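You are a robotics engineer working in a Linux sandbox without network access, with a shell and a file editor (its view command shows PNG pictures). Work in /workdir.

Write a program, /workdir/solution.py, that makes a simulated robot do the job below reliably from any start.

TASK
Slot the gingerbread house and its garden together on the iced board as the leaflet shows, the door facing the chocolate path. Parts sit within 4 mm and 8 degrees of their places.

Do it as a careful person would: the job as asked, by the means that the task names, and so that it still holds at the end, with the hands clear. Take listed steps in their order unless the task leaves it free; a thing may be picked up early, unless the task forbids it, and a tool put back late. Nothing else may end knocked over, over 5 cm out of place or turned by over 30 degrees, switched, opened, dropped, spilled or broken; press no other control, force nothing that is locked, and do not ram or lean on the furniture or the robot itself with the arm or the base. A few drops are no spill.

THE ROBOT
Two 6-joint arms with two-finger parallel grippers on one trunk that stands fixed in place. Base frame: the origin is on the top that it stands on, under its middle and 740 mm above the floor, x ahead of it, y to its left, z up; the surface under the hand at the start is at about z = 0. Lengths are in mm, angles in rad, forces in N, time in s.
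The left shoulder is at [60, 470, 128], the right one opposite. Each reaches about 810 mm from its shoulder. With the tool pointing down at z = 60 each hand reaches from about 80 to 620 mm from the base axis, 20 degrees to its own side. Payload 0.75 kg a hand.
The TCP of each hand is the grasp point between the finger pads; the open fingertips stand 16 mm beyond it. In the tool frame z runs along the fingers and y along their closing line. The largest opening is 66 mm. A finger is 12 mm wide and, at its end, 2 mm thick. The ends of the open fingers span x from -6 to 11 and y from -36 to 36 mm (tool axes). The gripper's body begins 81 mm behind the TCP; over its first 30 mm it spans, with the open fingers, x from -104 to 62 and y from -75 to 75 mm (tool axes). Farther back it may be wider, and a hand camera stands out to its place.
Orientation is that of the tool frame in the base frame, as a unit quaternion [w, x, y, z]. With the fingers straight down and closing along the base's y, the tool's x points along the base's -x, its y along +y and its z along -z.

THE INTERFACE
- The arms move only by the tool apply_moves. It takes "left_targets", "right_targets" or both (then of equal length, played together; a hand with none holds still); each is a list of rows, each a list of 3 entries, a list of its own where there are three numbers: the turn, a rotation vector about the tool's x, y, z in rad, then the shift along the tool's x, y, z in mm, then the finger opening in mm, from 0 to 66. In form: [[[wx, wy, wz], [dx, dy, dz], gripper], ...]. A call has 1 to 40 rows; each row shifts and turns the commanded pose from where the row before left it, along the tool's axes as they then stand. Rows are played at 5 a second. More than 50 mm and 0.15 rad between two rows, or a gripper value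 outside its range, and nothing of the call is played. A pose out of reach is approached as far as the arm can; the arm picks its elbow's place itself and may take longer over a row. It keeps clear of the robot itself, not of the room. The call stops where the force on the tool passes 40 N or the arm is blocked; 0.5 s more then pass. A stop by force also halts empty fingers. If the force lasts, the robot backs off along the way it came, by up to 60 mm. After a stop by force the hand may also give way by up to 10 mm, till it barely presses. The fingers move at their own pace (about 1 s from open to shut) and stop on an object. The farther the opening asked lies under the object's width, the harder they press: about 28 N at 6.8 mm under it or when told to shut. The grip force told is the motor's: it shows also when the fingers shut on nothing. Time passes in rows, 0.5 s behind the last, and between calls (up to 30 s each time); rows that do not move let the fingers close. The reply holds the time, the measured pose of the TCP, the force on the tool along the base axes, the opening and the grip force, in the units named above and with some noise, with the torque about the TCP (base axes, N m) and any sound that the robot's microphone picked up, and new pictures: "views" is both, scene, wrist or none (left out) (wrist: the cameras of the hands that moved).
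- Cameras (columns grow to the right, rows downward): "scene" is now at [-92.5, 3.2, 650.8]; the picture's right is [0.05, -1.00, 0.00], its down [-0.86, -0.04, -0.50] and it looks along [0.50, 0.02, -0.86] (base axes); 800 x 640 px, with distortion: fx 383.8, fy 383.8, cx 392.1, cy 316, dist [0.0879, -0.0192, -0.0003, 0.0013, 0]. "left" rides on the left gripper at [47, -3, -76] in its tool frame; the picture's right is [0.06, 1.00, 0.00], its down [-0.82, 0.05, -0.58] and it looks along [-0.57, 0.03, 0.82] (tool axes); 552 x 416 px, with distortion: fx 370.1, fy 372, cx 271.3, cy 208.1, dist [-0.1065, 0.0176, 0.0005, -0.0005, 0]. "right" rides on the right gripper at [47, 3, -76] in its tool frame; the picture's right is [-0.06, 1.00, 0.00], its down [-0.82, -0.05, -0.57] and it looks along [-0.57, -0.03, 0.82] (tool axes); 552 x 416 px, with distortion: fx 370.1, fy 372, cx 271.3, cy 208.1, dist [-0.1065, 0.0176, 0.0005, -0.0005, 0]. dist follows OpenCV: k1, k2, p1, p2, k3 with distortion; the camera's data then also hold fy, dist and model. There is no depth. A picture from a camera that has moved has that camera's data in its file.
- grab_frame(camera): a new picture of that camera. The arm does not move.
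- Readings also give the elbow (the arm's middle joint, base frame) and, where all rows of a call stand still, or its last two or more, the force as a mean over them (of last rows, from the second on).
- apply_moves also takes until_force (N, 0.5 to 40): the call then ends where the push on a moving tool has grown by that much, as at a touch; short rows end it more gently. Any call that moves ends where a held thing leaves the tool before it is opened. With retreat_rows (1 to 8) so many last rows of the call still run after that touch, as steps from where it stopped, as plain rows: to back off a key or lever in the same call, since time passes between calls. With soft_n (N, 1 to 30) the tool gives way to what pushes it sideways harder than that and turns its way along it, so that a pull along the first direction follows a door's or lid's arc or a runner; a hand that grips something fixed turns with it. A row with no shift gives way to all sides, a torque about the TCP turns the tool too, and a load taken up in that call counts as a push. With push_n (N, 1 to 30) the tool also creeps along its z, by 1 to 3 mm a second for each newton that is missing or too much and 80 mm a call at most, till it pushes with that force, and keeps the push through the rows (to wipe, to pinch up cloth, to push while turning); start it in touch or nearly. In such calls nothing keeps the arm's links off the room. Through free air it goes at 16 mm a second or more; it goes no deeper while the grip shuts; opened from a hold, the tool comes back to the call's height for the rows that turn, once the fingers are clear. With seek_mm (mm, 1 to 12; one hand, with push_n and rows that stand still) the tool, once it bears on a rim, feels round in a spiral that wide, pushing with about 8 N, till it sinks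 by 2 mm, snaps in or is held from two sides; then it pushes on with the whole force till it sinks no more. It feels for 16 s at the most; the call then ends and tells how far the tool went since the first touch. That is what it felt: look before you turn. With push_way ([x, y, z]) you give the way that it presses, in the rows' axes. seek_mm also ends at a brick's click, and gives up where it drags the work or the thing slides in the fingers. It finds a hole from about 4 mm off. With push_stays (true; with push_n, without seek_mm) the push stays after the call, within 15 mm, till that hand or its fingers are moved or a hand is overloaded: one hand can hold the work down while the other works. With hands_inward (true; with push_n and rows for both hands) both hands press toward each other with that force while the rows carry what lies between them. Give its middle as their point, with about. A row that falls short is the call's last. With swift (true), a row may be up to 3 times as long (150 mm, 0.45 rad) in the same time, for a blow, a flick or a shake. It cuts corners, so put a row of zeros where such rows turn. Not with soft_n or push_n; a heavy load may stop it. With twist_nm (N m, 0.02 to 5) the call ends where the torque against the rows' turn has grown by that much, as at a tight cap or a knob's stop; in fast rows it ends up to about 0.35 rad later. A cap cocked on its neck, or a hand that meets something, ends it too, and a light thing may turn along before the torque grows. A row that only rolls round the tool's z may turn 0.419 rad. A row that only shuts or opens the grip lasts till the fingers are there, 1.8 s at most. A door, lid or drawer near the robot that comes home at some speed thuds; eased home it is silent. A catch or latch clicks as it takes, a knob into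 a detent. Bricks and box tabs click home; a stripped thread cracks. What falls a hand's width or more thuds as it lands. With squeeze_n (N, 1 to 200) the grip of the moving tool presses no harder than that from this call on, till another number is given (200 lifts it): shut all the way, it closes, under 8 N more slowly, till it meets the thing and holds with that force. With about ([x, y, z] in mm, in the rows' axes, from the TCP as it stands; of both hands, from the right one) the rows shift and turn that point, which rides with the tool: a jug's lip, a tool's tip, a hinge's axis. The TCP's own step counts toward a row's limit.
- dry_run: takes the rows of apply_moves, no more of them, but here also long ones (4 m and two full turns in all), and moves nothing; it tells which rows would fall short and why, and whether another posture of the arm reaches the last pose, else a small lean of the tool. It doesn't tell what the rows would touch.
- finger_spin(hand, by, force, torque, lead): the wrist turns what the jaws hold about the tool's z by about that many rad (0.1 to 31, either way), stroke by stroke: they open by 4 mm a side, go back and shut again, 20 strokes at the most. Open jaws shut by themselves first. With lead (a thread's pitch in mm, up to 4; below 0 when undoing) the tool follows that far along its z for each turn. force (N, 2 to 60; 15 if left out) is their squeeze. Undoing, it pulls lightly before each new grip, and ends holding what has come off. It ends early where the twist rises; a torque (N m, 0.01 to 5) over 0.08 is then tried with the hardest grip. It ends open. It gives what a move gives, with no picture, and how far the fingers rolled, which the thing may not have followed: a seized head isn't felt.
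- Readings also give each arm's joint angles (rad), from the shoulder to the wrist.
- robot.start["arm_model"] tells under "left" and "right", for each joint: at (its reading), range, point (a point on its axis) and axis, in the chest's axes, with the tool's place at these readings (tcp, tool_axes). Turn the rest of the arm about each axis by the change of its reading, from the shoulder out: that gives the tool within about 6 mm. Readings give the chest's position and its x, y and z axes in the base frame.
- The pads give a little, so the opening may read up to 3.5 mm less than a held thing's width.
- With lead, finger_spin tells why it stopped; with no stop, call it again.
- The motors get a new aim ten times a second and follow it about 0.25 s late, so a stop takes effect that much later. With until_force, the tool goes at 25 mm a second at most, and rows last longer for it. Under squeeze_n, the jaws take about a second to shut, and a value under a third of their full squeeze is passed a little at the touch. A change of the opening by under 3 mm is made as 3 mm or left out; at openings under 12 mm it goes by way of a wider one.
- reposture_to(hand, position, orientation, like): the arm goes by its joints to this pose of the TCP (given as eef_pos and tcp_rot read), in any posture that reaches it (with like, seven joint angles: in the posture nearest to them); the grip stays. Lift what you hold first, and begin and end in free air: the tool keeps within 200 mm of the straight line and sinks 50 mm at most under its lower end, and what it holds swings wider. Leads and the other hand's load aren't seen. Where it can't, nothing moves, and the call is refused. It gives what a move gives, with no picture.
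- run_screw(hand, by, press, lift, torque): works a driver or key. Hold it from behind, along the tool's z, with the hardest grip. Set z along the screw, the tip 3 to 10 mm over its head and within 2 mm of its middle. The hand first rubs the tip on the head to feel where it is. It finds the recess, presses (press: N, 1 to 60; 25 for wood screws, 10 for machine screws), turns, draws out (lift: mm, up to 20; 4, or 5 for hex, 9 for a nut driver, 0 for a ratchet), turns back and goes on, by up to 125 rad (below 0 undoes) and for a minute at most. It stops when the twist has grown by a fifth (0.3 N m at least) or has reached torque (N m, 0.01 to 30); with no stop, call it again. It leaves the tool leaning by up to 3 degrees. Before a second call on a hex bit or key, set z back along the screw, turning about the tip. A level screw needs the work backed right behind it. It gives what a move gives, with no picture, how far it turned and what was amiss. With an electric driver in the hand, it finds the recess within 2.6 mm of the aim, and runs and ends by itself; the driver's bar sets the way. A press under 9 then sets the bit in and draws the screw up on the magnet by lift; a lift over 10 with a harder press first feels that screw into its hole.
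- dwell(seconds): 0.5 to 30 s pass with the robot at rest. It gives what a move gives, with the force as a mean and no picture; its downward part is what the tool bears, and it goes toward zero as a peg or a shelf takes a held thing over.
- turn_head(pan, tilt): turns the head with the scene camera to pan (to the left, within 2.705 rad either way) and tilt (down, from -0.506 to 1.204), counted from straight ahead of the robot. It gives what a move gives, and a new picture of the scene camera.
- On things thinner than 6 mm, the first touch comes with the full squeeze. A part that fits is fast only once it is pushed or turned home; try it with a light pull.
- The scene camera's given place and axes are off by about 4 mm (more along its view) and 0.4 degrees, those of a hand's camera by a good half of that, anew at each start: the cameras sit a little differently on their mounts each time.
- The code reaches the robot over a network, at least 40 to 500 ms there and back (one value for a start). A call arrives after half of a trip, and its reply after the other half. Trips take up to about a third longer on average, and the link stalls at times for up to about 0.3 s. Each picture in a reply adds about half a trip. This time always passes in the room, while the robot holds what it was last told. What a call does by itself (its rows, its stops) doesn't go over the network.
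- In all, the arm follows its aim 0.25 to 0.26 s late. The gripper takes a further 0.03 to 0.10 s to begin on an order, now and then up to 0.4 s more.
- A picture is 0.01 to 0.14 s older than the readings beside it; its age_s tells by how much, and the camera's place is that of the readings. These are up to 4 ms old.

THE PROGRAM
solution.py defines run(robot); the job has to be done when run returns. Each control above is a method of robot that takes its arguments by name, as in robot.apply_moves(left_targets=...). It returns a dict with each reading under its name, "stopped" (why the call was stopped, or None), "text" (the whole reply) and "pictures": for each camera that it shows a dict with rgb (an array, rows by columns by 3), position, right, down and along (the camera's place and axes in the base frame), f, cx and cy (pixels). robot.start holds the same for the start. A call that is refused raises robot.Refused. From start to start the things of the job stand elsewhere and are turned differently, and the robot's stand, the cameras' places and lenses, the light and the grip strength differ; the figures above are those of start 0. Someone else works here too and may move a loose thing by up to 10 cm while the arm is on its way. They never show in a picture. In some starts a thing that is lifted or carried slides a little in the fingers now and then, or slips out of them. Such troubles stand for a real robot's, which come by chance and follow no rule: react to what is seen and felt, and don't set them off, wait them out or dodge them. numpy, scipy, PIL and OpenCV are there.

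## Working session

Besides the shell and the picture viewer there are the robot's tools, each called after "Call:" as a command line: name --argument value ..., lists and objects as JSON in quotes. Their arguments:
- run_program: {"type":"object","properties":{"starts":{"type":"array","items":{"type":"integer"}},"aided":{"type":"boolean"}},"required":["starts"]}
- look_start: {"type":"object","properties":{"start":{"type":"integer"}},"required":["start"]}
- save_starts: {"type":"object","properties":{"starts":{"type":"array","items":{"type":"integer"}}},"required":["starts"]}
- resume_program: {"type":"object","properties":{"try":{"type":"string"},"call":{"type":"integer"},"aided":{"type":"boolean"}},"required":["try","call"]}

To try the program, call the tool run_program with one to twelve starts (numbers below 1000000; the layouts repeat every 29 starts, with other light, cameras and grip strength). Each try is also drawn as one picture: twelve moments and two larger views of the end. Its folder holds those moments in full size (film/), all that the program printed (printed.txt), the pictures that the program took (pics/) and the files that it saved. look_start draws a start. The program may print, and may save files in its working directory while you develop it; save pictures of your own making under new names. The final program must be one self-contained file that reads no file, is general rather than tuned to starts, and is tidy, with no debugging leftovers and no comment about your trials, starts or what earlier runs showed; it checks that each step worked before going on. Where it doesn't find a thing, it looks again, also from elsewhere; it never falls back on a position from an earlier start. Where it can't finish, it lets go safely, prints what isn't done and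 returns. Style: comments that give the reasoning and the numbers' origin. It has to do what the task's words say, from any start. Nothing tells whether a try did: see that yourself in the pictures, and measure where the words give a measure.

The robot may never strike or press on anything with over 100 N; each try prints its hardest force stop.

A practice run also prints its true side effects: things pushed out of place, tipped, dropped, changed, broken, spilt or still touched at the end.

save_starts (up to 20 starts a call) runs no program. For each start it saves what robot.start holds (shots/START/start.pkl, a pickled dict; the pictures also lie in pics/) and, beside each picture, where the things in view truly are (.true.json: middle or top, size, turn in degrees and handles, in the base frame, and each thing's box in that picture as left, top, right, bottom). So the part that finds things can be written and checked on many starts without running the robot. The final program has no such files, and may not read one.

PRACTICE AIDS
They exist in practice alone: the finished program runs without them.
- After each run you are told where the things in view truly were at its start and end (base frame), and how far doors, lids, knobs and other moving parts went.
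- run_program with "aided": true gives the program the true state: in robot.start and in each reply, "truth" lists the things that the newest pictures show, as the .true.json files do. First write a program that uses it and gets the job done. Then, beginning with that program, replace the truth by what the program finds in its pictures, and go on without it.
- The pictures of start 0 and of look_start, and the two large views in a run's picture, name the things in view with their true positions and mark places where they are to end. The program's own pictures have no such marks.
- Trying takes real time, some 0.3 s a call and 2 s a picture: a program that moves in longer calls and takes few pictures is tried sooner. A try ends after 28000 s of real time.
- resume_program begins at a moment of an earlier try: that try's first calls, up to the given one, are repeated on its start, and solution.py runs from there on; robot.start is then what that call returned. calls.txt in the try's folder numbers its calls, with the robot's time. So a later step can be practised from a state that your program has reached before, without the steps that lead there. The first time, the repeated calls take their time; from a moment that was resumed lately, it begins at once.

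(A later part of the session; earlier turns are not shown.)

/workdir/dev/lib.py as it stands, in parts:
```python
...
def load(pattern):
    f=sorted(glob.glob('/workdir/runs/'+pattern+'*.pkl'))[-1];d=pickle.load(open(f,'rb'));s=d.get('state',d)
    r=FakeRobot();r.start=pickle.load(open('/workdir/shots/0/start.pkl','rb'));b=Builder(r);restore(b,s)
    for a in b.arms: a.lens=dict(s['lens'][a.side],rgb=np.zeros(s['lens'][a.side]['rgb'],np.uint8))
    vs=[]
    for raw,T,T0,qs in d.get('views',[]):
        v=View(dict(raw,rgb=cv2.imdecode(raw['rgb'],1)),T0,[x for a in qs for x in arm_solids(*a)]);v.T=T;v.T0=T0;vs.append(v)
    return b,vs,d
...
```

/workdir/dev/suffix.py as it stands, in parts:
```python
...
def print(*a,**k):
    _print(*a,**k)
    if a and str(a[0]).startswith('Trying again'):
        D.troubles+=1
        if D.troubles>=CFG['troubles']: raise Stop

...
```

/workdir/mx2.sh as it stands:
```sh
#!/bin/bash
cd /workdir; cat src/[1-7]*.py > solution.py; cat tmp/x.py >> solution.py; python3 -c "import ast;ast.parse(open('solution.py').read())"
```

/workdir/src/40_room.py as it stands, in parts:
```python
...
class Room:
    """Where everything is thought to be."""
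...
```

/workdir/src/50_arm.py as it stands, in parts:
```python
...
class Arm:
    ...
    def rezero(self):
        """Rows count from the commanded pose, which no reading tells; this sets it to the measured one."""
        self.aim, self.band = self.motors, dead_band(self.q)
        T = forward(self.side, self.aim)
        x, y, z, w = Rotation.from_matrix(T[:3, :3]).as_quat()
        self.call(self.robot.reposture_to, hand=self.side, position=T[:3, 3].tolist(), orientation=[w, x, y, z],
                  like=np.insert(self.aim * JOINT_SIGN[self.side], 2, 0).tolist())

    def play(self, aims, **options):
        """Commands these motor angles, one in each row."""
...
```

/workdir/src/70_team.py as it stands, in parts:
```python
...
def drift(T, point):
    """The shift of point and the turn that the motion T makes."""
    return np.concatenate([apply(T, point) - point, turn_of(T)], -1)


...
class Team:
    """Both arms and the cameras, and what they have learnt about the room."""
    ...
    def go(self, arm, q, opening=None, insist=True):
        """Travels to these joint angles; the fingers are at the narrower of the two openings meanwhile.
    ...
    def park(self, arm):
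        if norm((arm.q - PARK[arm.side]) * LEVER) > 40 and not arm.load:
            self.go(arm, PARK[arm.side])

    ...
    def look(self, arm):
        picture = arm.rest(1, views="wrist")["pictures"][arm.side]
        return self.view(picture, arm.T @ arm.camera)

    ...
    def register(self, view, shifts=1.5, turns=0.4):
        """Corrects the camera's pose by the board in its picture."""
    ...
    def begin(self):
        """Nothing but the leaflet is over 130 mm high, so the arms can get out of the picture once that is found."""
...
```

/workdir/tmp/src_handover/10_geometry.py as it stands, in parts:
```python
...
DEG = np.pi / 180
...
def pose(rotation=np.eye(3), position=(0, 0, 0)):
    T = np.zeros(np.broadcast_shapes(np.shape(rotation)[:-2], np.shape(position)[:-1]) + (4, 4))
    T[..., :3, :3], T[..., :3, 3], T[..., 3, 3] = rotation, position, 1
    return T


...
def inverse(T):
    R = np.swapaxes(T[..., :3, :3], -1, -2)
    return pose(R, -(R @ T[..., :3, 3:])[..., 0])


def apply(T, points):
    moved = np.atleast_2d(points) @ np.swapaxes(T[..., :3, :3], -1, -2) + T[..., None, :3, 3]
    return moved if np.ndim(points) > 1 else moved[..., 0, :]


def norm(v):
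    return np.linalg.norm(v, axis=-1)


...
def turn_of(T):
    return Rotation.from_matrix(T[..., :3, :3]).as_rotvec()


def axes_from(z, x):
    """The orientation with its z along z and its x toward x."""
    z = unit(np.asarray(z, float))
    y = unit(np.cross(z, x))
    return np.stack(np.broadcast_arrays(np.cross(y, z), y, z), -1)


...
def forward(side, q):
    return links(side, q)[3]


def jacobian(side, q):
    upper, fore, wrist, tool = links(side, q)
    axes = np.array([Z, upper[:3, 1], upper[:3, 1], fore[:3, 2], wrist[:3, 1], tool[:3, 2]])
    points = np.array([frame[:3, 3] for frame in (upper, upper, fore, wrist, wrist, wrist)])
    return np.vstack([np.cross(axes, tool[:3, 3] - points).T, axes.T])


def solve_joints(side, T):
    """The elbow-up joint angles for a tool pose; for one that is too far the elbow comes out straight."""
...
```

```bash
cd /workdir && cat src/70_team.py
```

```text
# --------------------------------------------------------------------------- looking and learning

PARK = {side: solve_joints(side, pose(np.diag([-1., 1, -1]), (300, y, 290))) for side, y in (("left", 390), ("right", -390))}
# Where the hands look for a part that the head does not see: behind and beside the board and the stands.
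LOOKOUTS = np.array([(450, -200, 0), (300, -160, 0), (400, -380, 0), (470, 30, 0), (380, 220, 0), (430, 400, 0)])
# What calibration has to find for each arm, with its likely size: the joints' offsets
# (rad; the wrist's make up the task's 2 to 6 degrees) and the camera's seat (mm, rad).
ARM_ERRORS = np.array([0.02, 0.015, 0.015, 0.045, 0.045, 0.045, 2, 2, 2, 0.004, 0.004, 0.004])
BOARD_ERRORS = np.array([6, 6, 0.01, 1e-4, 1e-4, 0.03])


def camera_at(arm, motors, errors):
    return forward(arm.side, motors + errors[..., :6]) @ arm.mount @ twist(errors[..., 6:])


def drift(T, point):
    """The shift of point and the turn that the motion T makes."""
    return np.concatenate([apply(T, point) - point, turn_of(T)], -1)


def slab(height):
    return [(Solid((TABLE[0] + 100, TABLE[2], 0), (TABLE[1], TABLE[3], height)), np.eye(4))]


class Team:
    """Both arms and the cameras, and what they have learnt about the room."""

    def __init__(self, robot):
        self.robot, self.room, self.random, self.arms = robot, Room(), np.random.default_rng(0), []
        self.arms += [Arm(robot, side, self.arms) for side in SHOULDER]
        self.unseen = []                    # stands in for things that are not found yet
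        self.scene_seat, self.shoved = np.eye(4), set()

    def other(self, arm):
        return self.arms[arm is self.arms[0]]

    def obstacles(self, arm, *without):
        return solids_of(self.room.things(arm.load, *without)) + self.other(arm).solids() + self.unseen

    def go(self, arm, q, opening=None, insist=True):
        """Travels to these joint angles; the fingers are at the narrower of the two openings meanwhile.
        Where it has to insist, a third of the usual margin will do."""
        opening = arm.opening if opening is None else opening
        arm.set_opening(min(opening, arm.opening))
        if q is not PARK[arm.side]:
            self.make_way(arm, np.linspace(arm.q, q, 12))
        solids = self.obstacles(arm)
        for share in (1, 0.6, 0.33) if insist else (1,):
            path = plan_path(arm.side, arm.q, q, lambda at: arm.clearance(at, solids), share * arm.margin, self.random)
            if path is not None:
                arm.travel(path)
                return arm.set_opening(opening)
        raise NoWay(f"the {arm.side} arm finds no clear way")

    def park(self, arm):
        if norm((arm.q - PARK[arm.side]) * LEVER) > 40 and not arm.load:
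            self.go(arm, PARK[arm.side])

    def make_way(self, arm, q):
        """Parks the other arm if it is idle and near to any of these joint angles of this one."""
        other = self.other(arm)
        if (arm.clearance(q, other.solids()) < np.minimum(arm.clearance(q, []), 35)).any():
            self.park(other)

    def view(self, picture, T):
        return View(picture, T, [solid for arm in self.arms for solid in arm.solids()])

    def look(self, arm):
        picture = arm.rest(1, views="wrist")["pictures"][arm.side]
        return self.view(picture, arm.T @ arm.camera)

    def overview(self, pan=0.0, tilt=1.0):
        picture = self.arms[0].call(self.robot.turn_head, pan=pan, tilt=tilt)["pictures"]["scene"]
        return self.view(picture, camera_pose(picture) @ self.scene_seat)

    def prospects(self, arm, subject, landmarks, distances, lowest, keep_clear=()):
        """The arm's viewpoints on the subject, and what each would tell."""
        options = viewpoints(arm, subject.middle(), self.obstacles(arm) + list(keep_clear), distances, lowest)
        others, body = self.room.things(), self.other(arm).solids()
        cameras = (Camera(arm.lens, T @ arm.camera, hand_solids(T, 66) + body) for T in forward(arm.side, options))
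        return options, np.reshape([information(camera, subject, landmarks, others) for camera in cameras], (-1, 6, 6))

    def tour(self, arm, options, gains, known, regret):
        """Visits one viewpoint after another, always the one that leaves the least regret, and yields its picture.
        known is the information at hand, and gains what each viewpoint adds to it."""
        while len(options):
            best = np.argmin(regret(known + gains) + norm((options - arm.q) * LEVER) / 3000)
            try:
                self.go(arm, options[best], arm.opening if arm.load else 66, insist=False)
                known = known + gains[best]
                yield self.look(arm)
            except NoWay:
                pass
            options, gains = np.delete(options, best, 0), np.delete(gains, best, 0)

    def observe(self, arm, subject, count, landmarks=(), views=(), keep_clear=(), distances=(150, 210), lowest=12):
        """Adds count close pictures of the subject to views; a turn weighs as much as the shift it makes 60 mm away."""
        options, gains = self.prospects(arm, subject, list(landmarks), distances, lowest, keep_clear)
        known = np.diag(np.repeat([4, 0.1], 3) ** -2) + sum(
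            information(view, subject, list(landmarks), self.room.things()) for view in views)

        def regret(H):
            return np.sqrt(np.diagonal(np.linalg.inv(H), 0, 1, 2) @ np.repeat([1, 60 ** 2], 3))

        return list(views) + list(itertools.islice(self.tour(arm, options, gains, known, regret), count))

    def calibrate(self):
        """Each hand photographs the board in six postures, chosen to tell its errors apart. The board's
        place and both arms' errors are then those with which all these pictures agree."""
        board, sightings = self.room.board, []
        middle, first_guess = board.middle(), board.T
        for arm in self.arms:
            options, gains = self.prospects(arm, board, [], (200, 330), 28)
            moved = camera_at(arm, options[:, None], np.diag(ARM_ERRORS)) @ inverse(camera_at(arm, options, np.zeros(12)))[:, None]
            slopes = drift(moved.reshape(-1, 4, 4), middle).reshape(-1, 12, 6)
            gains = 8 * slopes @ gains @ np.swapaxes(slopes, 1, 2)
            tour = self.tour(arm, options, gains, np.eye(12), lambda H: -np.linalg.slogdet(H)[1] / 3)
            for view in itertools.islice(tour, 11):
                seen = Thing("board", board.shape, board.T)
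                astray = twist(self.random.normal(size=(20000, 6)) * np.repeat([10, 3 * DEG], 3))
                if hunt([view], seen, [], view.T @ astray @ inverse(view.T) @ board.T, 4, 2, np.inf, 4) > 0.5:
                    weight = np.linalg.cholesky(8 * information(view, seen, [], []))
                    sightings.append((arm, arm.motors, inverse(view.T) @ seen.T, weight))
                    self.adjust(sightings, first_guess)
                if sum(sighting[0] is arm for sighting in sightings) == 6:
                    break
            else:
                raise Trouble(f"the {arm.side} hand's camera does not find the board")
            self.park(arm)
        for arm in self.arms:
            arm.margin = 14.0

    def adjust(self, sightings, first_guess):
        board, middle = self.room.board, self.room.board.middle()

        def unpack(x):
            errors = x * np.r_[ARM_ERRORS, ARM_ERRORS, BOARD_ERRORS]
            return dict(zip(self.arms, (errors[:12], errors[12:24]))), first_guess @ twist(errors[24:])

        def residuals(x):
            errors, T = unpack(x)
            return np.concatenate([x] + [drift(camera_at(arm, motors, errors[arm]) @ seen @ inverse(T), middle) @ weight
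                                         for arm, motors, seen, weight in sightings])

        errors, board.T = unpack(least_squares(residuals, np.zeros(30), loss="soft_l1", f_scale=2).x)
        for arm in self.arms:
            arm.offset, arm.camera = errors[arm][:6], arm.mount @ twist(errors[arm][6:])

    def register(self, view, shifts=1.5, turns=0.4):
        """Corrects the camera's pose by the board in its picture."""
        board = self.room.board
        seen, others = Thing("board", board.shape, board.T), self.room.things(board)
        if len(view.visible_marks(seen, others)) > 25:
            if locate([view], seen, others, Doubt(seen, view.T, shifts, turns)) < 0.35:
                raise Trouble("the board is not where it was")
            view.T = board.T @ inverse(seen.T) @ view.T

    def pinpoint(self, views, part, frame, shifts, turns):
        """Corrects the part's pose by the pictures; if they suit it poorly, it is sought farther off."""
        others, before, results = self.room.things(), part.T, []
        for widen in (1, 2.5):
            part.T = before
            doubt = Doubt(part, frame, np.multiply(shifts, widen), np.multiply(turns, widen))
            results.append((locate(views, part, others, doubt) - 0.02 * widen, part.T))
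            if results[0][0] > 0.6:
                break
        support, T = max(results, key=lambda result: result[0])
        part.T = T if support > FOUND else before
        return support > FOUND

    def begin(self):
        """Nothing but the leaflet is over 130 mm high, so the arms can get out of the picture once that is found."""
        for arm in self.arms:
            arm.rezero()
        picture = self.robot.start["pictures"]["scene"]
        self.room.find_fitting(self.view(picture, camera_pose(picture)), self.room.leaflet)
        self.unseen = slab(130)
        self.find_fittings()
        self.unseen = slab(90)
        self.calibrate()
        view = self.overview()
        told = view.T
        self.register(view, 4, 0.4)
        self.scene_seat = inverse(told) @ view.T

    def find_fittings(self):
        room = self.room
        for arm in self.arms:
            self.park(arm)
        for pan, tilt in ((0, 1.0), (0.4, 0.9), (-0.4, 0.9), (0, 0.7)):
            view = self.overview(pan, tilt)
            if all([room.find_fitting(view, thing) for thing in (room.board, room.leaflet, room.rack, room.tray)]):
                return view
        raise Trouble("the board, the leaflet, the rack or the tray is not to be seen")

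    def nearest_arm(self, point):
        """The arm to look at point with; the other one gets out of the picture."""
        arm = min(self.arms, key=lambda arm: norm(SHOULDER[arm.side] - point) + 400 * bool(arm.load))
        self.park(self.other(arm))
        return arm

    def misplaced(self, view):
        """The resting parts that this overview should show and does not."""
        things = self.room.things()
        sights = [(part, *view.support(part, things)) for part in self.room.parts if part.known and not part.holder()]
        return [part for part, support, count in sights if count > 20 and support < 0.2]

    def survey(self):
        """Checks everything in an overview, and goes close to each patch that could be a missing part."""
        room, self.unseen = self.room, []
        views = [self.find_fittings()]
        for part in self.misplaced(views[0]):
            room.lose(part)
        self.unseen, visited = slab(90), [np.zeros(3)]
        if room.tray in room.rough:
            # From afar a fence fits about as well one picket (14.4 mm) to the side.
            tray = room.tray.T
            close = self.observe(self.nearest_arm(tray[:3, 3]), Part("fence", tray), 2, distances=(200, 260), lowest=28)
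            spots = apply(tray, grid(np.arange(-20, 21, 2), np.arange(-8, 9, 2), [0]))
            if close and room.seek_fitting(close, room.tray, spots, turn_of(tray)[2] / DEG + np.arange(-3, 4)):
                room.rough.remove(room.tray)
        lookouts = list(LOOKOUTS)
        while not all(part.known for part in room.parts) and len(visited) < 12:
            spots = np.vstack([room.suspects(view) for view in views])
            spots = spots[norm(spots[:, None] - visited).min(1) > 25]
            if len(spots):
                visited.append(spots[0])
                views += self.identify(spots[0])
            elif lookouts:
                spot = lookouts.pop(0)
                views += self.observe(self.nearest_arm(spot), Part("roof panel", shift(spot)), 1, distances=(260, 330), lowest=60)
            else:
                break
        self.unseen = []

    def identify(self, spot):
        """Finds out which of the missing parts lies near spot, and returns the pictures taken for it."""
        room, arm = self.room, self.nearest_arm(spot)

        def look_at(subject, count, views=()):
            views = self.observe(arm, subject, count, views=views, distances=(200, 240), lowest=28 if views else 44)
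            for view in views[-count:]:
                fit([view], room.things(), room.things(), [camera_doubt(view)])
            return views

        views = look_at(Part("chimney", shift(spot - 15 * Z)), 2)
        missing = {part.name: part for part in room.parts if not part.known}.values()
        if views:
            score, part = max(((room.find_part(views, part, spot, 50), part) for part in missing), key=lambda s: s[0])
            if 0.35 < score < 0.7:
                views = look_at(part, 1, views)
                score = room.find_part(views, part, apply(part.T, part.kind.spot), 25)
            if score > 0.5:
                room.note(part)
        return views
```

```bash
cd /workdir && sed -n 1,150p src/40_room.py
```

```text
# --------------------------------------------------------------------------- the room

class Kind:
    """What is known of one sort of part: its shape, how it can rest, and where it can be pinched.
    A pinch is a point, the line along which the fingers close, the width there and a cost."""

    def __init__(self, shape, faces=(), pinches=(), rests=(np.eye(4), FLAT), stable=None, twin_sides=True, red_spot=None):
        self.shape, self.rests, self.stable = shape, rests, stable or rests       # it is set down in the stable ones only
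        self.can_lie, self.foot = np.ptp(shape.skin[:, 1]) < 10, np.ptp(shape.skin[shape.skin[:, 2] < 10, 0])
        self.heft = np.prod(np.sort(np.ptp(shape.skin, axis=0))[1:]) / 12000       # about 1 for a wall
        self.spot, self.colour = (shape.middle(), BROWN) if red_spot is None else (np.array(red_spot), RED)
        self.turns = spin(Z, [0, 180] if twin_sides else [0])
        self.pinches = [((x, 0, z), Y, 8.0, 0.0) for x, z in faces] + list(pinches)

    def lies(self, T):
        return self.can_lie and abs(T[2, 2]) < 0.7


def both_sides(*points):
    return [(sense * x, z) for x, z in points for sense in (-1, 1)]


def across(x, z, width):
    """A pinch on the rim, for a part that lies flat. It holds less surely than one on the faces."""
    return (x, 0, z), X, width, 1.5


GABLE_GRIPS = dict(faces=[(0, 98), (0, 85)] + both_sides((22, 84), (42, 66), (52, 50), (28, 12)),
                   pinches=[across(-57.3, 28, 15.4), across(57.3, 28, 15.4)])
KINDS = {
    "wall": Kind(wall_shape(), [(0, 74), (0, 60), (0, 16)] + both_sides((20, 72), (45, 30)),
                 [across(-53.3, 60, 17.4), across(53.3, 60, 17.4)]),
    "door gable": Kind(gable_shape(True), **GABLE_GRIPS),
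    "window gable": Kind(gable_shape(False), **GABLE_GRIPS),
    "roof panel": Kind(roof_shape(), rests=[np.eye(4), spin(Y, 155), spin(Y, -158)], stable=[np.eye(4)], twin_sides=False,
                       pinches=[((50, 0, z), rot(Z, angle * DEG) @ X, 20, cost)
                                for angle in range(0, 180, 30) for z, cost in ((17, 0), (20, 0.5))]
                       + [((x, y, 4), Z, 8, 3) for x, y in ((16, 0), (76, 0), (46, -55), (46, 55))]),
    "chimney": Kind(chimney_shape(), rests=[np.eye(4), FLAT, spin(Y, 90), spin(X, 180)],
                    stable=[np.eye(4), FLAT, spin(Y, 90)],
                    pinches=[((0, 0, z), way, width, 0) for z in (30, 22) for way, width in ((Y, 28), (X, 38))]),
    "tree": Kind(tree_shape(), [(0, 76), (0, 54), (0, 32), (0, 11)], [across(0, 10, 24)]),
    "man": Kind(man_shape(), [(0, 78), (0, 58), (0, 42), (0, 10)], [across(0, 46, 24.6), across(0, 79, 24.6)]),
    "snowman": Kind(snowman_shape(), [(0, 78), (0, 62), (0, 36), (0, 12)], [across(0, 34, 41.6), across(0, 62, 29.6)]),
    "lollipop": Kind(lollipop_shape(), red_spot=(0, 0, 58), stable=[FLAT],
                     rests=[spin(X, lean) @ spin(Z, roll) for lean in range(40, 125, 16) for roll in range(0, 180, 30)],
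                     pinches=[((x, 0, 60), Y, 9, abs(x) / 12) for x in (0, -12, 12)]
                     + [((0, 0, 58), rot(Y, angle * DEG) @ X, 30, 0.7 + abs(angle) / 60) for angle in (-45, -22, 0, 22, 45)]
                     + [((0, 0, z), rot(Z, angle * DEG) @ X, 6.5, cost)
                        for angle in (0, 15, 45, 90, 135, 165) for z, cost in ((33, 0.7), (15, 1.5))]),
    "fence": Kind(fence_shape(), [(0, 33), (0, 12)] + both_sides((20, 30)), [((0, 0, 25), Z, 50, 1.5)]),
}

# The kit comes packed: which part stands in which slot (x, y) of the rack and the tray.
RACK_SLOTS = [("wall", 0, -100), ("wall", 0, -50), ("door gable", 0, 0), ("window gable", 0, 50),
              ("snowman", 120, -100), ("man", 120, -50), ("tree", 120, 0), ("tree", 120, 50)]
TRAY_SLOTS = [("fence", 0, 0), ("fence", 0, 50)]
TRAY_HOLES = [(-32, -57), (20, -57)]
SLOT_FLOOR = 8.0
LOOSE = ["roof panel", "roof panel", "chimney", "lollipop", "lollipop"]
TABLE = (60, 620, -560, 560)        # the part of the table that the hands can work on
FOUND = 0.42                        # support from which a thing counts as seen; plain wood gives 0.1 to 0.3


class Place:
    """Where a part belongs, in the board's axes. It goes in along its own z, from depth mm up; entry mm
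    before the end, point (its own axes) has to find the way. Anchors are the places and spots that it sits on."""

    def __init__(self, name, T, depth=SLOT_DEPTH, point=(0, 0, 0), anchors=(), entry=None, flat=False):
        self.name, self.T, self.point, self.anchors = name, T, np.array(point, float), anchors
        self.depth, self.entry, self.flat, self.part = depth, entry or depth, flat, None

    def up(self, goal):
        return Z if self.flat else goal[:3, 2]

    def ready(self):
        return all(anchor.part for anchor, _ in self.anchors)

    def goal(self, board):
        """Its pose in the room, moved along with the anchors: they have some play in their own slots."""
        if not self.anchors or not self.ready():
            return board.T @ self.T
        spots = np.array([spot for _, spot in self.anchors], float)
        moved = np.array([apply(place.part.local @ inverse(place.T), spot) for place, spot in self.anchors])
        span, middle = spots[1] - spots[0], spots.mean(0)
        turn = np.cross(span, moved[1] - moved[0])[2] / (span @ span)
        return board.T @ pose(rot(Z, turn), (*moved.mean(0)[:2], middle[2])) @ shift(-middle) @ self.T

    def miss(self, part, board):
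        """How far the part is from this place: mm at its middle or its foot, and degrees."""
        errors = inverse(board.T @ self.T) @ part.T @ part.kind.turns
        error = errors[norm(turn_of(errors)).argmin()]
        points = np.array([part.shape.middle(), self.point])
        return norm(apply(error, points) - points).max(), norm(turn_of(error)) / DEG

    def done(self, board):
        return self.part is not None and np.less(self.miss(self.part, board), (4, 8)).all()


def leaflet_steps():
    """The leaflet's nine steps. The slots were measured on the board, which they are marked out on."""
    def in_slots(name, *spots, yaw=0):
        return [Place(name, level(x, y, BOARD_TOP - SLOT_DEPTH, yaw)) for x, y in spots]

    walls = in_slots("wall", (-45, 35), (45, 35), yaw=90)
    gables = [Place(name, level(0, y, BOARD_TOP), 80, (0, 0, 40), [(wall, (wall.T[0, 3], y, 80)) for wall in walls], 42)
              for name, y in (("door gable", -5), ("window gable", 75))]
    roofs = [Place("roof panel", level(0, 35, BOARD_TOP + APEX, yaw) @ spin(Y, SLOPE) @ shift(X), 16, (30, 0, 0),
                   [(gable, (x, gable.T[1, 3], 130)) for gable in gables]) for yaw, x in ((0, 30), (180, -30))]
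    chimney = Place("chimney", level(0, 35, 142.6), 10, (0, 0, 5), [(roof, (0, y, 148)) for roof, y in zip(roofs, (-35, 105))])
    return [walls, gables, roofs, [chimney], in_slots("tree", (-116, 60), (116, 60)),
            in_slots("man", (-112, -45)) + in_slots("snowman", (112, -45)),
            in_slots("lollipop", (-36, -75), (36, -75)), in_slots("fence", (-98, -100), (98, -100))]


class Part(Thing):
    def __init__(self, name, T=np.eye(4), parent=None):
        super().__init__(name, KINDS[name].shape, T, parent)
        self.kind, self.place, self.known = KINDS[name], None, False

    def holder(self):
        return self.parent if isinstance(self.parent, Arm) else None


class Room:
    """Where everything is thought to be."""

    def __init__(self):
        self.board, self.leaflet = Thing("board", board_shape()), Thing("leaflet", leaflet_shape())
        self.rack = Thing("rack", stand_shape(-78, 163, -131, 76))
        self.tray = Thing("tray", stand_shape(-57, 198, -161, 71))
        self.fittings, self.rough = [], set()       # those found so far, and those seen only from afar
        self.slots = [(name, level(x, y, SLOT_FLOOR), stand) for stand, slots in
                      ((self.rack, RACK_SLOTS), (self.tray, TRAY_SLOTS)) for name, x, y in slots]
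        self.parts = [Part(*slot) for slot in self.slots] + [Part(name) for name in LOOSE]
        self.steps = leaflet_steps()
        self.places = list(itertools.chain(*self.steps))
        self.slots += [(place.name, place.T, self.board) for place in self.places]
        self.slots += [("lollipop", level(x, y, SLOT_FLOOR, yaw), self.tray) for x, y in TRAY_HOLES for yaw in range(0, 180, 15)]

    def things(self, *without):
        return [thing for thing in self.fittings + [p for p in self.parts if p.known] if thing not in without]

    def put_in_order(self):
        """Within a step the place farther from the tray goes first, so that the nearer one can serve as a stopover."""
        self.places = [place for step in self.steps
                       for place in sorted(step, key=lambda place: -(self.board.T @ place.T)[:2, 3].sum())]

    def forerunners(self, place):
        """The parts that will be built in before this place's turn."""
```

```bash
cd /workdir && cat > tmp/x.py <<'EOF'

def run(robot):
    np.set_printoptions(precision=2,suppress=True,linewidth=200)
    b=Team(robot);b.begin();board=b.room.board
    for arm,p,x in ((b.arms[0],(300,70,150),(-1.,0,0)),(b.arms[1],(300,0,150),(-1.,0,0))):
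        T=pose(axes_from((0,0,-1),x),p);q=solve_joints(arm.side,T)
        b.go(arm,q);arm.rezero()
        def shot():
            v=b.look(arm);T0=v.T;b.register(v,3,1);under=np.r_[arm.T[:2,3],26]
            return drift(v.T@inverse(T0),under)*np.repeat([1,1000],3)
        J=jacobian(arm.side,q);J[:3]+=np.cross(J[3:].T,[0,0,26-150]).T
        for j in range(6):
            for size in (.06,.012):
                out=[]
                for s in (1,-1,1,-1):
                    for a in (q+s*size*np.eye(6)[j],q):
                        side=(np.sign(a-arm.q)>0).astype(int)
                        aim=arm.motors+arm.band.mean(0);aim[j]=a[j]-arm.offset[j]+arm.band[side[j],j]
                        arm.play([(aim+arm.aim)/2,aim,aim])
                    out.append(shot())
                out=np.array(out);print(arm.side,j,size,'from+ minus from-',(out[0]-out[1]),(out[2]-out[3])[:3],'per mrad',J[:3,j]/1000)
        b.park(arm)
EOF
./mx2.sh
```

```text
(no output)
```

Call:
run_program --starts '[0]' --aided true

```text
start 0: the program ran to its end; ended at 477 s after 326 calls; force stops 0; side effects: none; picture: runs/057_start0/film.png
truly, at the start (base frame, mm): iced house board middle [325.0, 35.0, 13.0], turned -90.0 degrees; gingerbread side wall middle [299.0, 388.0, 54.0], turned -80.0 degrees; door gable middle [348.0, 396.0, 67.0], turned -80.0 degrees; gingerbread roof panel middle [265.0, -364.0, 32.0], turned 7.0 degrees; biscuit tree middle [418.0, 286.0, 56.0], turned -80.0 degrees; biscuit fence middle [399.0, -218.0, 33.0], turned -83.0 degrees; lollipop middle [267.0, -155.0, 5.0], turned 137.0 degrees; gingerbread side wall middle [250.0, 379.0, 54.0], turned -80.0 degrees; window gable middle [398.0, 405.0, 67.0], turned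 -80.0 degrees; gingerbread roof panel middle [384.0, -349.0, 32.0], turned 7.0 degrees; biscuit tree middle [369.0, 278.0, 56.0], turned -80.0 degrees; biscuit fence middle [349.0, -224.0, 33.0], turned -83.0 degrees; lollipop middle [390.0, -118.0, 31.0], turned 138.0 degrees; gingerbread chimney middle [295.0, -227.0, 41.0], turned -94.0 degrees; gingerbread man middle [319.0, 269.0, 54.0], turned -80.0 degrees; biscuit snowman middle [270.0, 261.0, 54.0], turned -80.0 degrees
truly, at the end (base frame, mm): iced house board middle [325.0, 35.0, 13.0], turned -90.0 degrees; gingerbread side wall middle [299.0, 388.0, 54.0], turned -80.0 degrees; door gable middle [348.0, 396.0, 67.0], turned -80.0 degrees; gingerbread roof panel middle [265.0, -364.0, 32.0], turned 7.0 degrees; biscuit tree middle [418.0, 286.0, 56.0], turned -80.0 degrees; biscuit fence middle [399.0, -218.0, 33.0], turned -83.0 degrees; lollipop middle [267.0, -155.0, 5.0], turned 137.0 degrees; gingerbread side wall middle [250.0, 379.0, 54.0], turned -80.0 degrees; window gable middle [398.0, 405.0, 67.0], turned -80.0 degrees; gingerbread roof panel middle [384.0, -349.0, 32.0], turned 7.0 degrees; biscuit tree middle [369.0, 278.0, 56.0], turned -80.0 degrees; biscuit fence middle [349.0, -224.0, 33.0], turned -83.0 degrees; lollipop middle [390.0, -118.0, 31.0], turned 138.0 degrees; gingerbread chimney middle [295.0, -227.0, 41.0], turned -94.0 degrees; gingerbread man middle [319.0, 269.0, 54.0], turned -80.0 degrees; biscuit snowman middle [270.0, 261.0, 54.0], turned -80.0 degrees
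11  0.27] [0.18 0.23 0.22] per mrad [-0.05  0.09 -0.47]
left 1 0.012 from+ minus from- [ 0.04  0.12 -0.15 -0.04 -0.3  -0.1 ] [ 0.37  0.04 -0.14] per mrad [-0.05  0.09 -0.47]
left 2 0.06 from+ minus from- [0.02 0.24 0.01 0.58 0.03 1.94] [0.03 0.23 0.13] per mrad [-0.18  0.31 -0.3 ]
left 2 0.012 from+ minus from- [ 0.22  0.11  0.07  0.48 -0.56 -1.34] [ 0.    0.05 -0.17] per mrad [-0.18  0.31 -0.3 ]
left 3 0.06 from+ minus from- [ 0.27  0.01  0.01  0.09 -0.86 -0.31] [ 0.14  0.05 -0.15] per mrad [ 0.28  0.17 -0.  ]
left 3 0.012 from+ minus from- [-0.15 -0.08 -0.01  0.59 -0.39  0.49] [ 0.31  0.23 -0.16] per mrad [ 0.28  0.17 -0.  ]
left 4 0.06 from+ minus from- [-0.02  0.   -0.09  0.47 -0.4  -0.2 ] [ 0.15 -0.27  0.01] per mrad [-0.17  0.28  0.  ]
left 4 0.012 from+ minus from- [ 0.08 -0.1   0.18  0.6  -0.72  0.02] [ 0.16  0.37 -0.15] per mrad [-0.17  0.28  0.  ]
left 5 0.06 from+ minus from- [-0.11 -0.22  0.1  -0.23 -1.64 -1.26] [-0.03  0.01  0.19] per mrad [-0. -0.  0.]
left 5 0.012 from+ minus from- [ 0.09  0.01  0.09  1.06 -0.22  0.92] [-0.06  0.08  0.07] per mrad [-0. -0.  0.]
right 0 0.06 from+ minus from- [ 0.19 -0.04  0.01  0.06 -0.02  0.63] [-0.49  0.35  0.1 ] per mrad [-0.47  0.24  0.  ]
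right 0 0.012 from+ minus from- [ 0.21  0.14  0.02  0.24 -0.86 -0.3 ] [ 0.07 -0.25 -0.26] per mrad [-0.47  0.24  0.  ]
right 1 0.06 from+ minus from- [-0.17  0.09  0.04  0.71  1.31 -0.4 ] [-0.01  0.3  -0.18] per mrad [-0.05 -0.09 -0.53]
right 1 0.012 from+ minus from- [-0.15 -0.02  0.03 -0.16  0.21  0.38] [ 0.01 -0.07  0.08] per mrad [-0.05 -0.09 -0.53]
right 2 0.06 from+ minus from- [-0.19  0.24  0.17 -0.81  0.62 -0.25] [ 0.03 -0.08 -0.15] per mrad [-0.14 -0.27 -0.3 ]
right 2 0.012 from+ minus from- [-0.32 -0.03 -0.26 -0.97  0.88  1.33] [ 0.29 -0.16 -0.01] per mrad [-0.14 -0.27 -0.3 ]
right 3 0.06 from+ minus from- [-0.15  0.28  0.12  0.58  1.12 -0.39] [ 0.17 -0.32 -0.03] per mrad [-0.29  0.15 -0.  ]
right 3 0.012 from+ minus from- [ 0.01  0.4   0.08  1.43  0.09 -0.23] [0.09 0.12 0.15] per mrad [-0.29  0.15 -0.  ]
right 4 0.06 from+ minus from- [ 0.04 -0.03  0.17 -0.04 -0.16 -0.32] [-0.24  0.29  0.06] per mrad [-0.15 -0.29 -0.  ]
right 4 0.012 from+ minus from- [-0.1   0.33  0.2   1.37 -0.1  -0.01] [-0.26  0.07  0.05] per mrad [-0.15 -0.29 -0.  ]
right 5 0.06 from+ minus from- [ 0.05 -0.35 -0.27 -1.68  2.03 -0.27] [-0.39 -0.25 -0.2 ] per mrad [-0.  0. -0.]
right 5 0.012 from+ minus from- [ 0.08 -0.21  0.19 -1.22 -0.58 -0.26] [-0.08 -0.    0.03] per mrad [-0.  0. -0.]
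```

```bash
cd /workdir && grep -n -A16 -E '^def (board_shape|wall_shape)' src/20_shapes.py | cut -c1-190; grep -n -E '^(SLOT|BOARD|HOVER|APEX|SPARE|THICK)' src/*.py; cat > dev/c2.py <<'EOF'
from lib import *
np.set_printoptions(precision=1)
d=sorted(glob.glob('runs/'+sys.argv[1]+'*'))[-1];C=pickle.load(open(d+'/calls.pkl','rb'))
for r in sys.argv[2:]:
    a,b=map(int,r.split('-'));f=sorted(glob.glob(d+'/dbg/%04d_*pin*.pkl'%a))[-1];S=pickle.load(open(f,'rb'));s=S['state']
    room=Room();room.board.T=s['fit'][0][0];i=S['part'];local,owner=s['parts'][i][:2];side=('left','right')[owner-5];name=room.parts[i].name
    T=forward(side,s['arms'][owner-5]['q'])@local
    place=min((p for p in room.places if p.name==name),key=lambda p:norm((room.board.T@p.T)[:3,3]-T[:3,3]));G=room.board.T@place.T
    print(name,side,'slot x axis',G[:3,0])
    for n,sd,_,q,m,aim,gap,f,*sq in C:
        if a<=n<=b and sd==side:
            E=min((inverse(G)@forward(side,q)@local@t for t in room.parts[i].kind.turns),key=lambda e:norm(turn_of(e)))
            print(n,apply(E,place.point)-place.point,turn_of(E)/DEG,f)
EOF
./py dev/c2.py 053_start0 257-270 403-417 438-454 564-572
```

```text
183:def wall_shape():
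184-    shape = Shape().plate(mirrored([(62, 0), (62, 92), (47.3, 92), (45.2, 84), (45.2, 48.5), (35.2, 48.5),
185-                                    (35.2, 84), (32.7, 92)]))
186-    x = np.arange(-31, 31.1, 1)
187-    shape.icing(np.column_stack([x, 21 + 3 * np.cos(2 * np.pi * x / 15.5)]))
188-    return shape.paint(closed(rectangle(-17.2, 17.2, 34.8, 67.2)), WHITE, (-4.4, 4.4))
189-
190-
191-def gable_shape(door):
192-    def under_apex(down, out):
193-        c, s = np.cos(SLOPE * DEG), np.sin(SLOPE * DEG)
194-        return np.column_stack([down * c + out * s, APEX - down * s + out * c])
195-
196-    peg = under_apex(30.9 + np.array([8, 8, 4.5, -4.5, -8, -8]), np.array([0, 10, 16, 16, 10, 0]))
197-    side = [(37.7, 0), (40.4, 8), (40.4, 38), (49.6, 38), (49.6, 8), (52.3, 0), (65, 0), (65, 69.8), *peg, (0, APEX)]
198-    if door:
199-        shape = Shape().plate(mirrored(arc(0, 33.5, 15, 90, 0, 5), [(15, 0)], side))
--
278:def board_shape():
279-    shape = Shape().block((-150, -120, 0), (150, 120, BOARD_TOP))
280-    shape.frame = FLAT
281-    for sense in (-1, 1):
282-        for x, y, width, length in ((45, 35, 12.6, 129), (116, 60, 29, 12.5), (112, -45, 29, 12.5), (98, -100, 57, 12.6)):
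283-            mouth = rectangle(-width / 2, width / 2, -length / 2, length / 2) + (sense * x, y)
284-            shape.paint(closed(mouth)[::-1], WHITE, [-BOARD_TOP])
285-        shape.paint(closed(circle(sense * 36, -75, 5.7))[::-1], WHITE, [-BOARD_TOP])
286-    for x, y in ((0, -26), (2, -46), (-2, -66), (2, -86), (0, -105)):
287-        shape.paint(closed(circle(x, y, 6.9))[::-1], WHITE, [-BOARD_TOP - 0.5])
288-    return shape
289-
290-
291-def stand_shape(x0, x1, y0, y1):
292-    """The rack or the tray: an 18 mm wooden slab, a little lighter than the shaded table round it."""
293-    shape = Shape().block((x0, y0, 0), (x1, y1, 18))
294-    shape.frame = FLAT
src/20_shapes.py:179:APEX = 117.0                # height of a gable
src/20_shapes.py:275:BOARD_TOP, SLOT_DEPTH = 26.0, 12.0
src/40_room.py:59:SLOT_FLOOR = 8.0
src/60_plan.py:112:SPARE = 7.0         # the fingers need to open at least so much beyond the part
src/60_plan.py:181:HOVER = 18.0        # how far over its first touch a part is held to be looked at
src/70_team.py:9:BOARD_ERRORS = np.array([6, 6, 0.01, 1e-4, 1e-4, 0.03])
wall left slot x axis [1. 0. 0.]
258 [ 0.1 -0.9 22.6] [0.  0.2 0.1] [7.9, -12.7, 1.3]
259 [ 0.9  1.1 16.1] [ 0.2  0.1 -0.1] [0.4, -2.6, 3.5]
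260 [ 0.5  0.1 13. ] [ 0.3  0.3 -0.3] [1.1, -0.8, 3.1]
261 [ 0.7 -0.4  9.9] [ 0.4  0.1 -0.6] [1.7, -1.8, 4.6]
262 [ 0.3 -1.7  9.5] [ 0.2 -0.1 -0.8] [-0.2, -1.9, 7.8]
263 [-1.9 -0.2  7. ] [ 0.3  0.2 -0.9] [6.2, -12.1, 0.6]
264 [-2. -0.  7.] [ 0.   0.3 -0.8] [-7.9, 6.1, 4.5]
265 [-2.8 -1.7  6. ] [-0.2  0.4 -0.7] [-9.3, 8.1, 2.8]
266 [-3.2 -2.6  4.8] [-0.4  0.6 -0.7] [-4.6, -1.4, 9.0]
267 [-3.2 -2.4  3.2] [-0.5  0.9 -0.6] [-4.5, -1.3, 9.3]
268 [-3.1 -1.4  1.4] [-0.5  1.2 -0.2] [-4.2, -1.9, 9.4]
269 [-2.2 -2.1  0.2] [-1.   1.5  0. ] [-12.2, 8.3, 4.3]
270 [-2.1 -1.8 -0. ] [-0.9  1.7 -0.2] [-2.4, 0.9, 0.7]
wall left slot x axis [1. 0. 0.]
404 [ 1.4  1.  22.8] [ 0.1  0.1 -0.4] [8.8, -13.2, -0.2]
405 [-1.   0.8 22.7] [ 0.3  0.3 -0.7] [0.3, 0.3, -6.9]
406 [ 0.1 -0.5 16.6] [0.1 0.2 0.1] [1.5, -2.3, 4.6]
407 [-0.5 -0.2 12.8] [0.3 0.2 0.1] [-0.2, -0.8, 3.4]
408 [0.7 0.  9.6] [0.1 0.3 0. ] [-0.3, -4.7, 4.0]
409 [-1.2 -0.5  6.5] [ 0.   0.3 -0.2] [0.5, -2.6, 5.9]
410 [-1.8 -0.9  4.8] [-0.   0.3 -0.3] [-2.3, -2.1, 6.4]
411 [-2.  -1.1  4.3] [-0.2  0.4 -0.3] [-3.2, -1.6, 8.8]
412 [-2.4 -0.9  3.2] [-0.2  0.4 -0.3] [-2.4, -0.4, 8.3]
413 [-2.1 -0.8  2.7] [-0.3  0.6 -0.2] [-7.9, 4.9, 7.0]
414 [-1.1 -1.7  1.9] [-0.5  0.4 -0.3] [-4.2, -2.2, 8.8]
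415 [-0.3 -1.3  1. ] [-0.6  0.5 -0.2] [-5.6, 1.9, 7.8]
416 [-0.1 -1.   0.6] [-0.7  0.7 -0.2] [-2.4, -3.1, 3.4]
417 [-0.2 -0.9  0.6] [-0.7  0.8 -0.1] [-3.5, 2.3, 0.1]
wall left slot x axis [1. 0. 0.]
439 [ 3.5  2.9 13.8] [-0.6 -2.1  1. ] [-9.0, 11.2, -2.1]
440 [ 0.9  2.1 12.2] [0.2 0.1 0.6] [-9.0, 11.0, -3.0]
441 [ 0.6  1.3 14.5] [0.1 0.3 0.4] [-1.3, 2.0, -6.8]
442 [-0.4 -0.1 14.7] [-0.1  0.1  0.2] [5.4, -6.6, -3.0]
443 [ 1.2  1.7 14.9] [ 0.  -0.   0.4] [6.7, -8.5, -2.0]
444 [-0.3  0.9 15. ] [ 0.2 -0.1  0.1] [6.6, -6.4, -1.3]
445 [0.2 0.1 9.2] [-0.  -0.2  0.2] [-3.0, 2.4, 3.2]
446 [-0.9 -0.4  7.5] [ 0.1 -0.1  0.1] [0.1, -2.1, 5.3]
447 [-1.8  0.   5.4] [0.1 0.1 0. ] [-0.5, -3.0, 6.2]
448 [-2.6 -0.8  3.5] [-0.2  0.2  0.1] [0.3, -4.6, 9.5]
449 [-2.2 -0.8  3. ] [-0.3  0.2  0.1] [-1.0, -5.4, 8.6]
450 [-1.2 -0.4  1.7] [-0.4  0.2  0.3] [-3.7, -0.2, 6.0]
451 [-1.2 -0.4  1.3] [-0.6  0.4  0.4] [4.4, -9.1, 5.5]
452 [-1.3 -0.2  1.3] [-0.6  0.5  0.4] [-2.6, -2.2, 1.4]
453 [-1.3 -0.2  1.3] [-0.7  0.5  0.5] [-2.2, -2.9, 1.7]
454 [-1.4 -0.2  1.4] [-0.7  0.6  0.4] [-2.7, 2.5, -1.7]
wall left slot x axis [1. 0. 0.]
565 [ 1.7  1.  21.8] [ 0.1 -0.1 -0.1] [8.3, -12.7, -1.8]
566 [-0.1  1.1 24. ] [ 0.2 -0.1 -0.3] [3.6, -5.8, -2.7]
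567 [ 0.3 -0.3 19.1] [-0.1 -0.4 -0.6] [1.7, -2.7, 3.9]
568 [ 0.4  0.3 13.5] [-0.1 -0.3 -0.8] [1.4, -2.5, 3.7]
569 [-0.4  0.3  7.8] [-0.   0.2 -0.1] [-2.8, 4.5, 3.3]
570 [-0.1  0.9  3. ] [ 0.3  0.4 -0.1] [-2.2, 3.0, 2.1]
571 [-0.3  1.1  0.3] [0.4 0.5 0. ] [-0.9, 2.3, 2.3]
572 [-0.1  0.7  0.3] [ 0.3  0.5 -0.2] [2.1, -4.2, -0.6]
```

```bash
cd /workdir && grep -v '^$' runs/053_start0/printed.txt | awk '$1>=212 && $1<=662' | grep  '  pin wall True' | sed 's/pin wall True  moved.*est-true//' | cut -c1-200 | paste - - | tr -s ' '; cat dev/mm.py; ./py dev/mm.py 053_start0 257 272
```

```text
 218 496 290s pin wall True 0.95/58 moved [-0.2 -0.2 -0.2] [0.3 0.2 0.1] est-true [ 4.6 0.7 -0.2] tilt 0/0 yaw -80/-80	 257 550 316s [ 4.2 0.3 -0.1] tilt 1/1 yaw -1/179
 272 565 326s [ 3.1 1.1 -1.2] tilt 4/5 yaw -0/180	 278 572 331s [ 3.6 0.5 -0.6] tilt 5/5 yaw -0/180
 289 590 342s [ 4.8 0.2 -0.7] tilt 5/5 yaw 1/-180	 297 600 349s [ 3.9 -0. 0.1] tilt 6/6 yaw 1/-180
 311 615 358s [ 4.3 0.5 -0.9] tilt 6/6 yaw 0/180	 323 627 367s [ 4.8 0.7 -0.3] tilt 0/1 yaw 0/180
 333 640 376s [ 4.7 0.4 -0.6] tilt 0/1 yaw -1/180	 348 656 385s [ 3.7 0.4 -0.8] tilt 4/5 yaw -0/-180
 361 675 397s [ 4.2 -0.3 -0.9] tilt 6/6 yaw -1/179	 371 688 404s [ 4.6 0.2 -0.8] tilt 0/1 yaw 1/-180
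 383 706 414s [ 5. 0. -0.4] tilt 0/1 yaw -0/179	 403 762 446s [ 4.7 -0.5 -0.3] tilt 1/1 yaw -1/-1
 419 778 454s [ 4. 0.6 -0.1] tilt 5/5 yaw -0/0	 426 794 466s [ 5. -0.3 -0.6] tilt 6/6 yaw 0/0
 438 810 476s [ 4.6 0.2 -0.1] tilt 6/6 yaw 2/1	 456 833 489s [ 5.4 1. -1. ] tilt 5/5 yaw -0/0
 468 849 498s [ 4.9 -0.4 -0.2] tilt 5/5 yaw 0/-1	 482 864 507s [ 5.3 0.4 -0.3] tilt 0/0 yaw -0/-1
 493 878 515s [ 4.2 -0. -0.5] tilt 1/0 yaw -1/-2	 509 893 527s [ 6.6 1.5 -0.8] tilt 7/5 yaw -0/0
 520 908 539s [ 4.9 -0.4 -0.8] tilt 5/6 yaw -0/-1	 530 922 552s [ 5.1 0.8 -0.6] tilt 1/1 yaw 0/0
 544 941 567s [ 4.6 -0.1 -0.5] tilt 2/2 yaw 0/0	 564 997 612s [ 4.6 -0.5 -0.9] tilt 1/0 yaw 0/-180
 574 1008 620s [ 3.7 0.4 -0.9] tilt 0/0 yaw -0/180	 591 1024 628s [ 3.9 -0.3 -0.4] tilt 0/0 yaw 0/180
 594 1032 632s pin wall True 0.95/50 moved [ 0. -0.1 -0.2] [-0. -0.1 0.1] est-true [ 4.8 0. -0.2] tilt 0/0 yaw -80/-80	 628 1084 666s [ 5. 0.6 -0.4] tilt 0/0 yaw -1/179
 645 1101 681s [ 4.7 0.6 -0.6] tilt 3/3 yaw -0/180	 649 1106 686s [ 4.2 0.8 -0.3] tilt 2/2 yaw -0/180
 661 1118 694s [ 4.4 -0.4 -0.3] tilt 0/0 yaw -0/180	
from lib import *
ims=[cv2.imread(f)[...,::-1] for k in sys.argv[2:] for f in sorted(glob.glob('runs/%s*/dbg/%s*.jpg'%(sys.argv[1],k)))]
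w=max(i.shape[1] for i in ims);montage(ims,max(1,1700//w))Traceback (most recent call last):
  File "/workdir/dev/mm.py", line 3, in <module>
    w=max(i.shape[1] for i in ims);montage(ims,max(1,1700//w))
ValueError: max() iterable argument is empty
```

View /workdir/tmp/m.png

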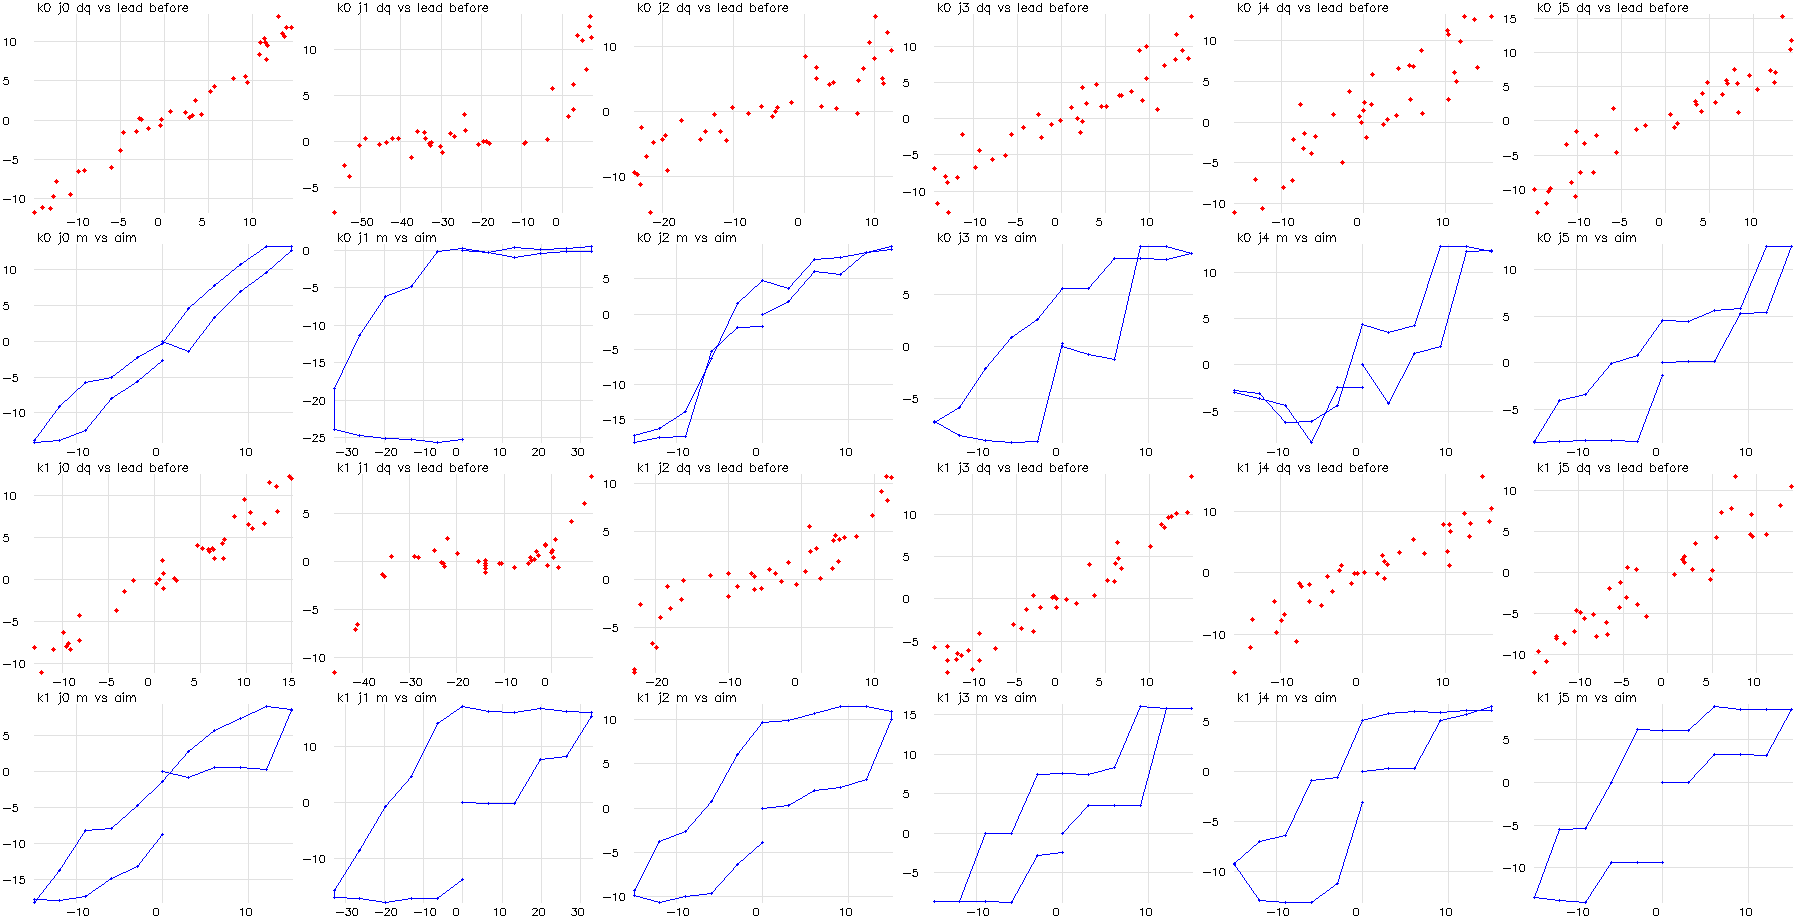

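```bash
cd /workdir && sed -n 60,100p dev/lib.py; ./py dev/mm.py 053_start0 0272 0419 0574
```

```text
        c=clearance(side,qs,op,solids_of(room.things(part)))
        res.append((min(c.min(),100*joint_room(qs).min()),g,qs,op,c))
    for _,g,qs,op,c in sorted(res,key=lambda r:-r[0])[:top]:
        k=c.argmin();d={t.name:clearance(side,qs[k,None],op[k],t.solids())[0] for t in room.things(part)};d['room']=clearance(side,qs[k,None],op[k],[])[0]-.001
        print('     ',side,desc(g),'gaps',c.round(1),min(d,key=d.get),'room',joint_room(qs).round(2),qs[joint_room(qs).argmin()].round(1))

class FakeRobot: Refused=Exception
_sfx=open('/workdir/dev/suffix.py').read()
exec(_sfx[_sfx.index('def state(b)'):_sfx.index('def keep(')])
def load(pattern):
    f=sorted(glob.glob('/workdir/runs/'+pattern+'*.pkl'))[-1];d=pickle.load(open(f,'rb'));s=d.get('state',d)
    r=FakeRobot();r.start=pickle.load(open('/workdir/shots/0/start.pkl','rb'));b=Builder(r);restore(b,s)
    for a in b.arms: a.lens=dict(s['lens'][a.side],rgb=np.zeros(s['lens'][a.side]['rgb'],np.uint8))
    vs=[]
    for raw,T,T0,qs in d.get('views',[]):
        v=View(dict(raw,rgb=cv2.imdecode(raw['rgb'],1)),T0,[x for a in qs for x in arm_solids(*a)]);v.T=T;v.T0=T0;vs.append(v)
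    return b,vs,d
def dT(A,B,p):
    d=drift(A@inverse(B),p);return '%s %s'%(d[:3],d[3:]/DEG)
```

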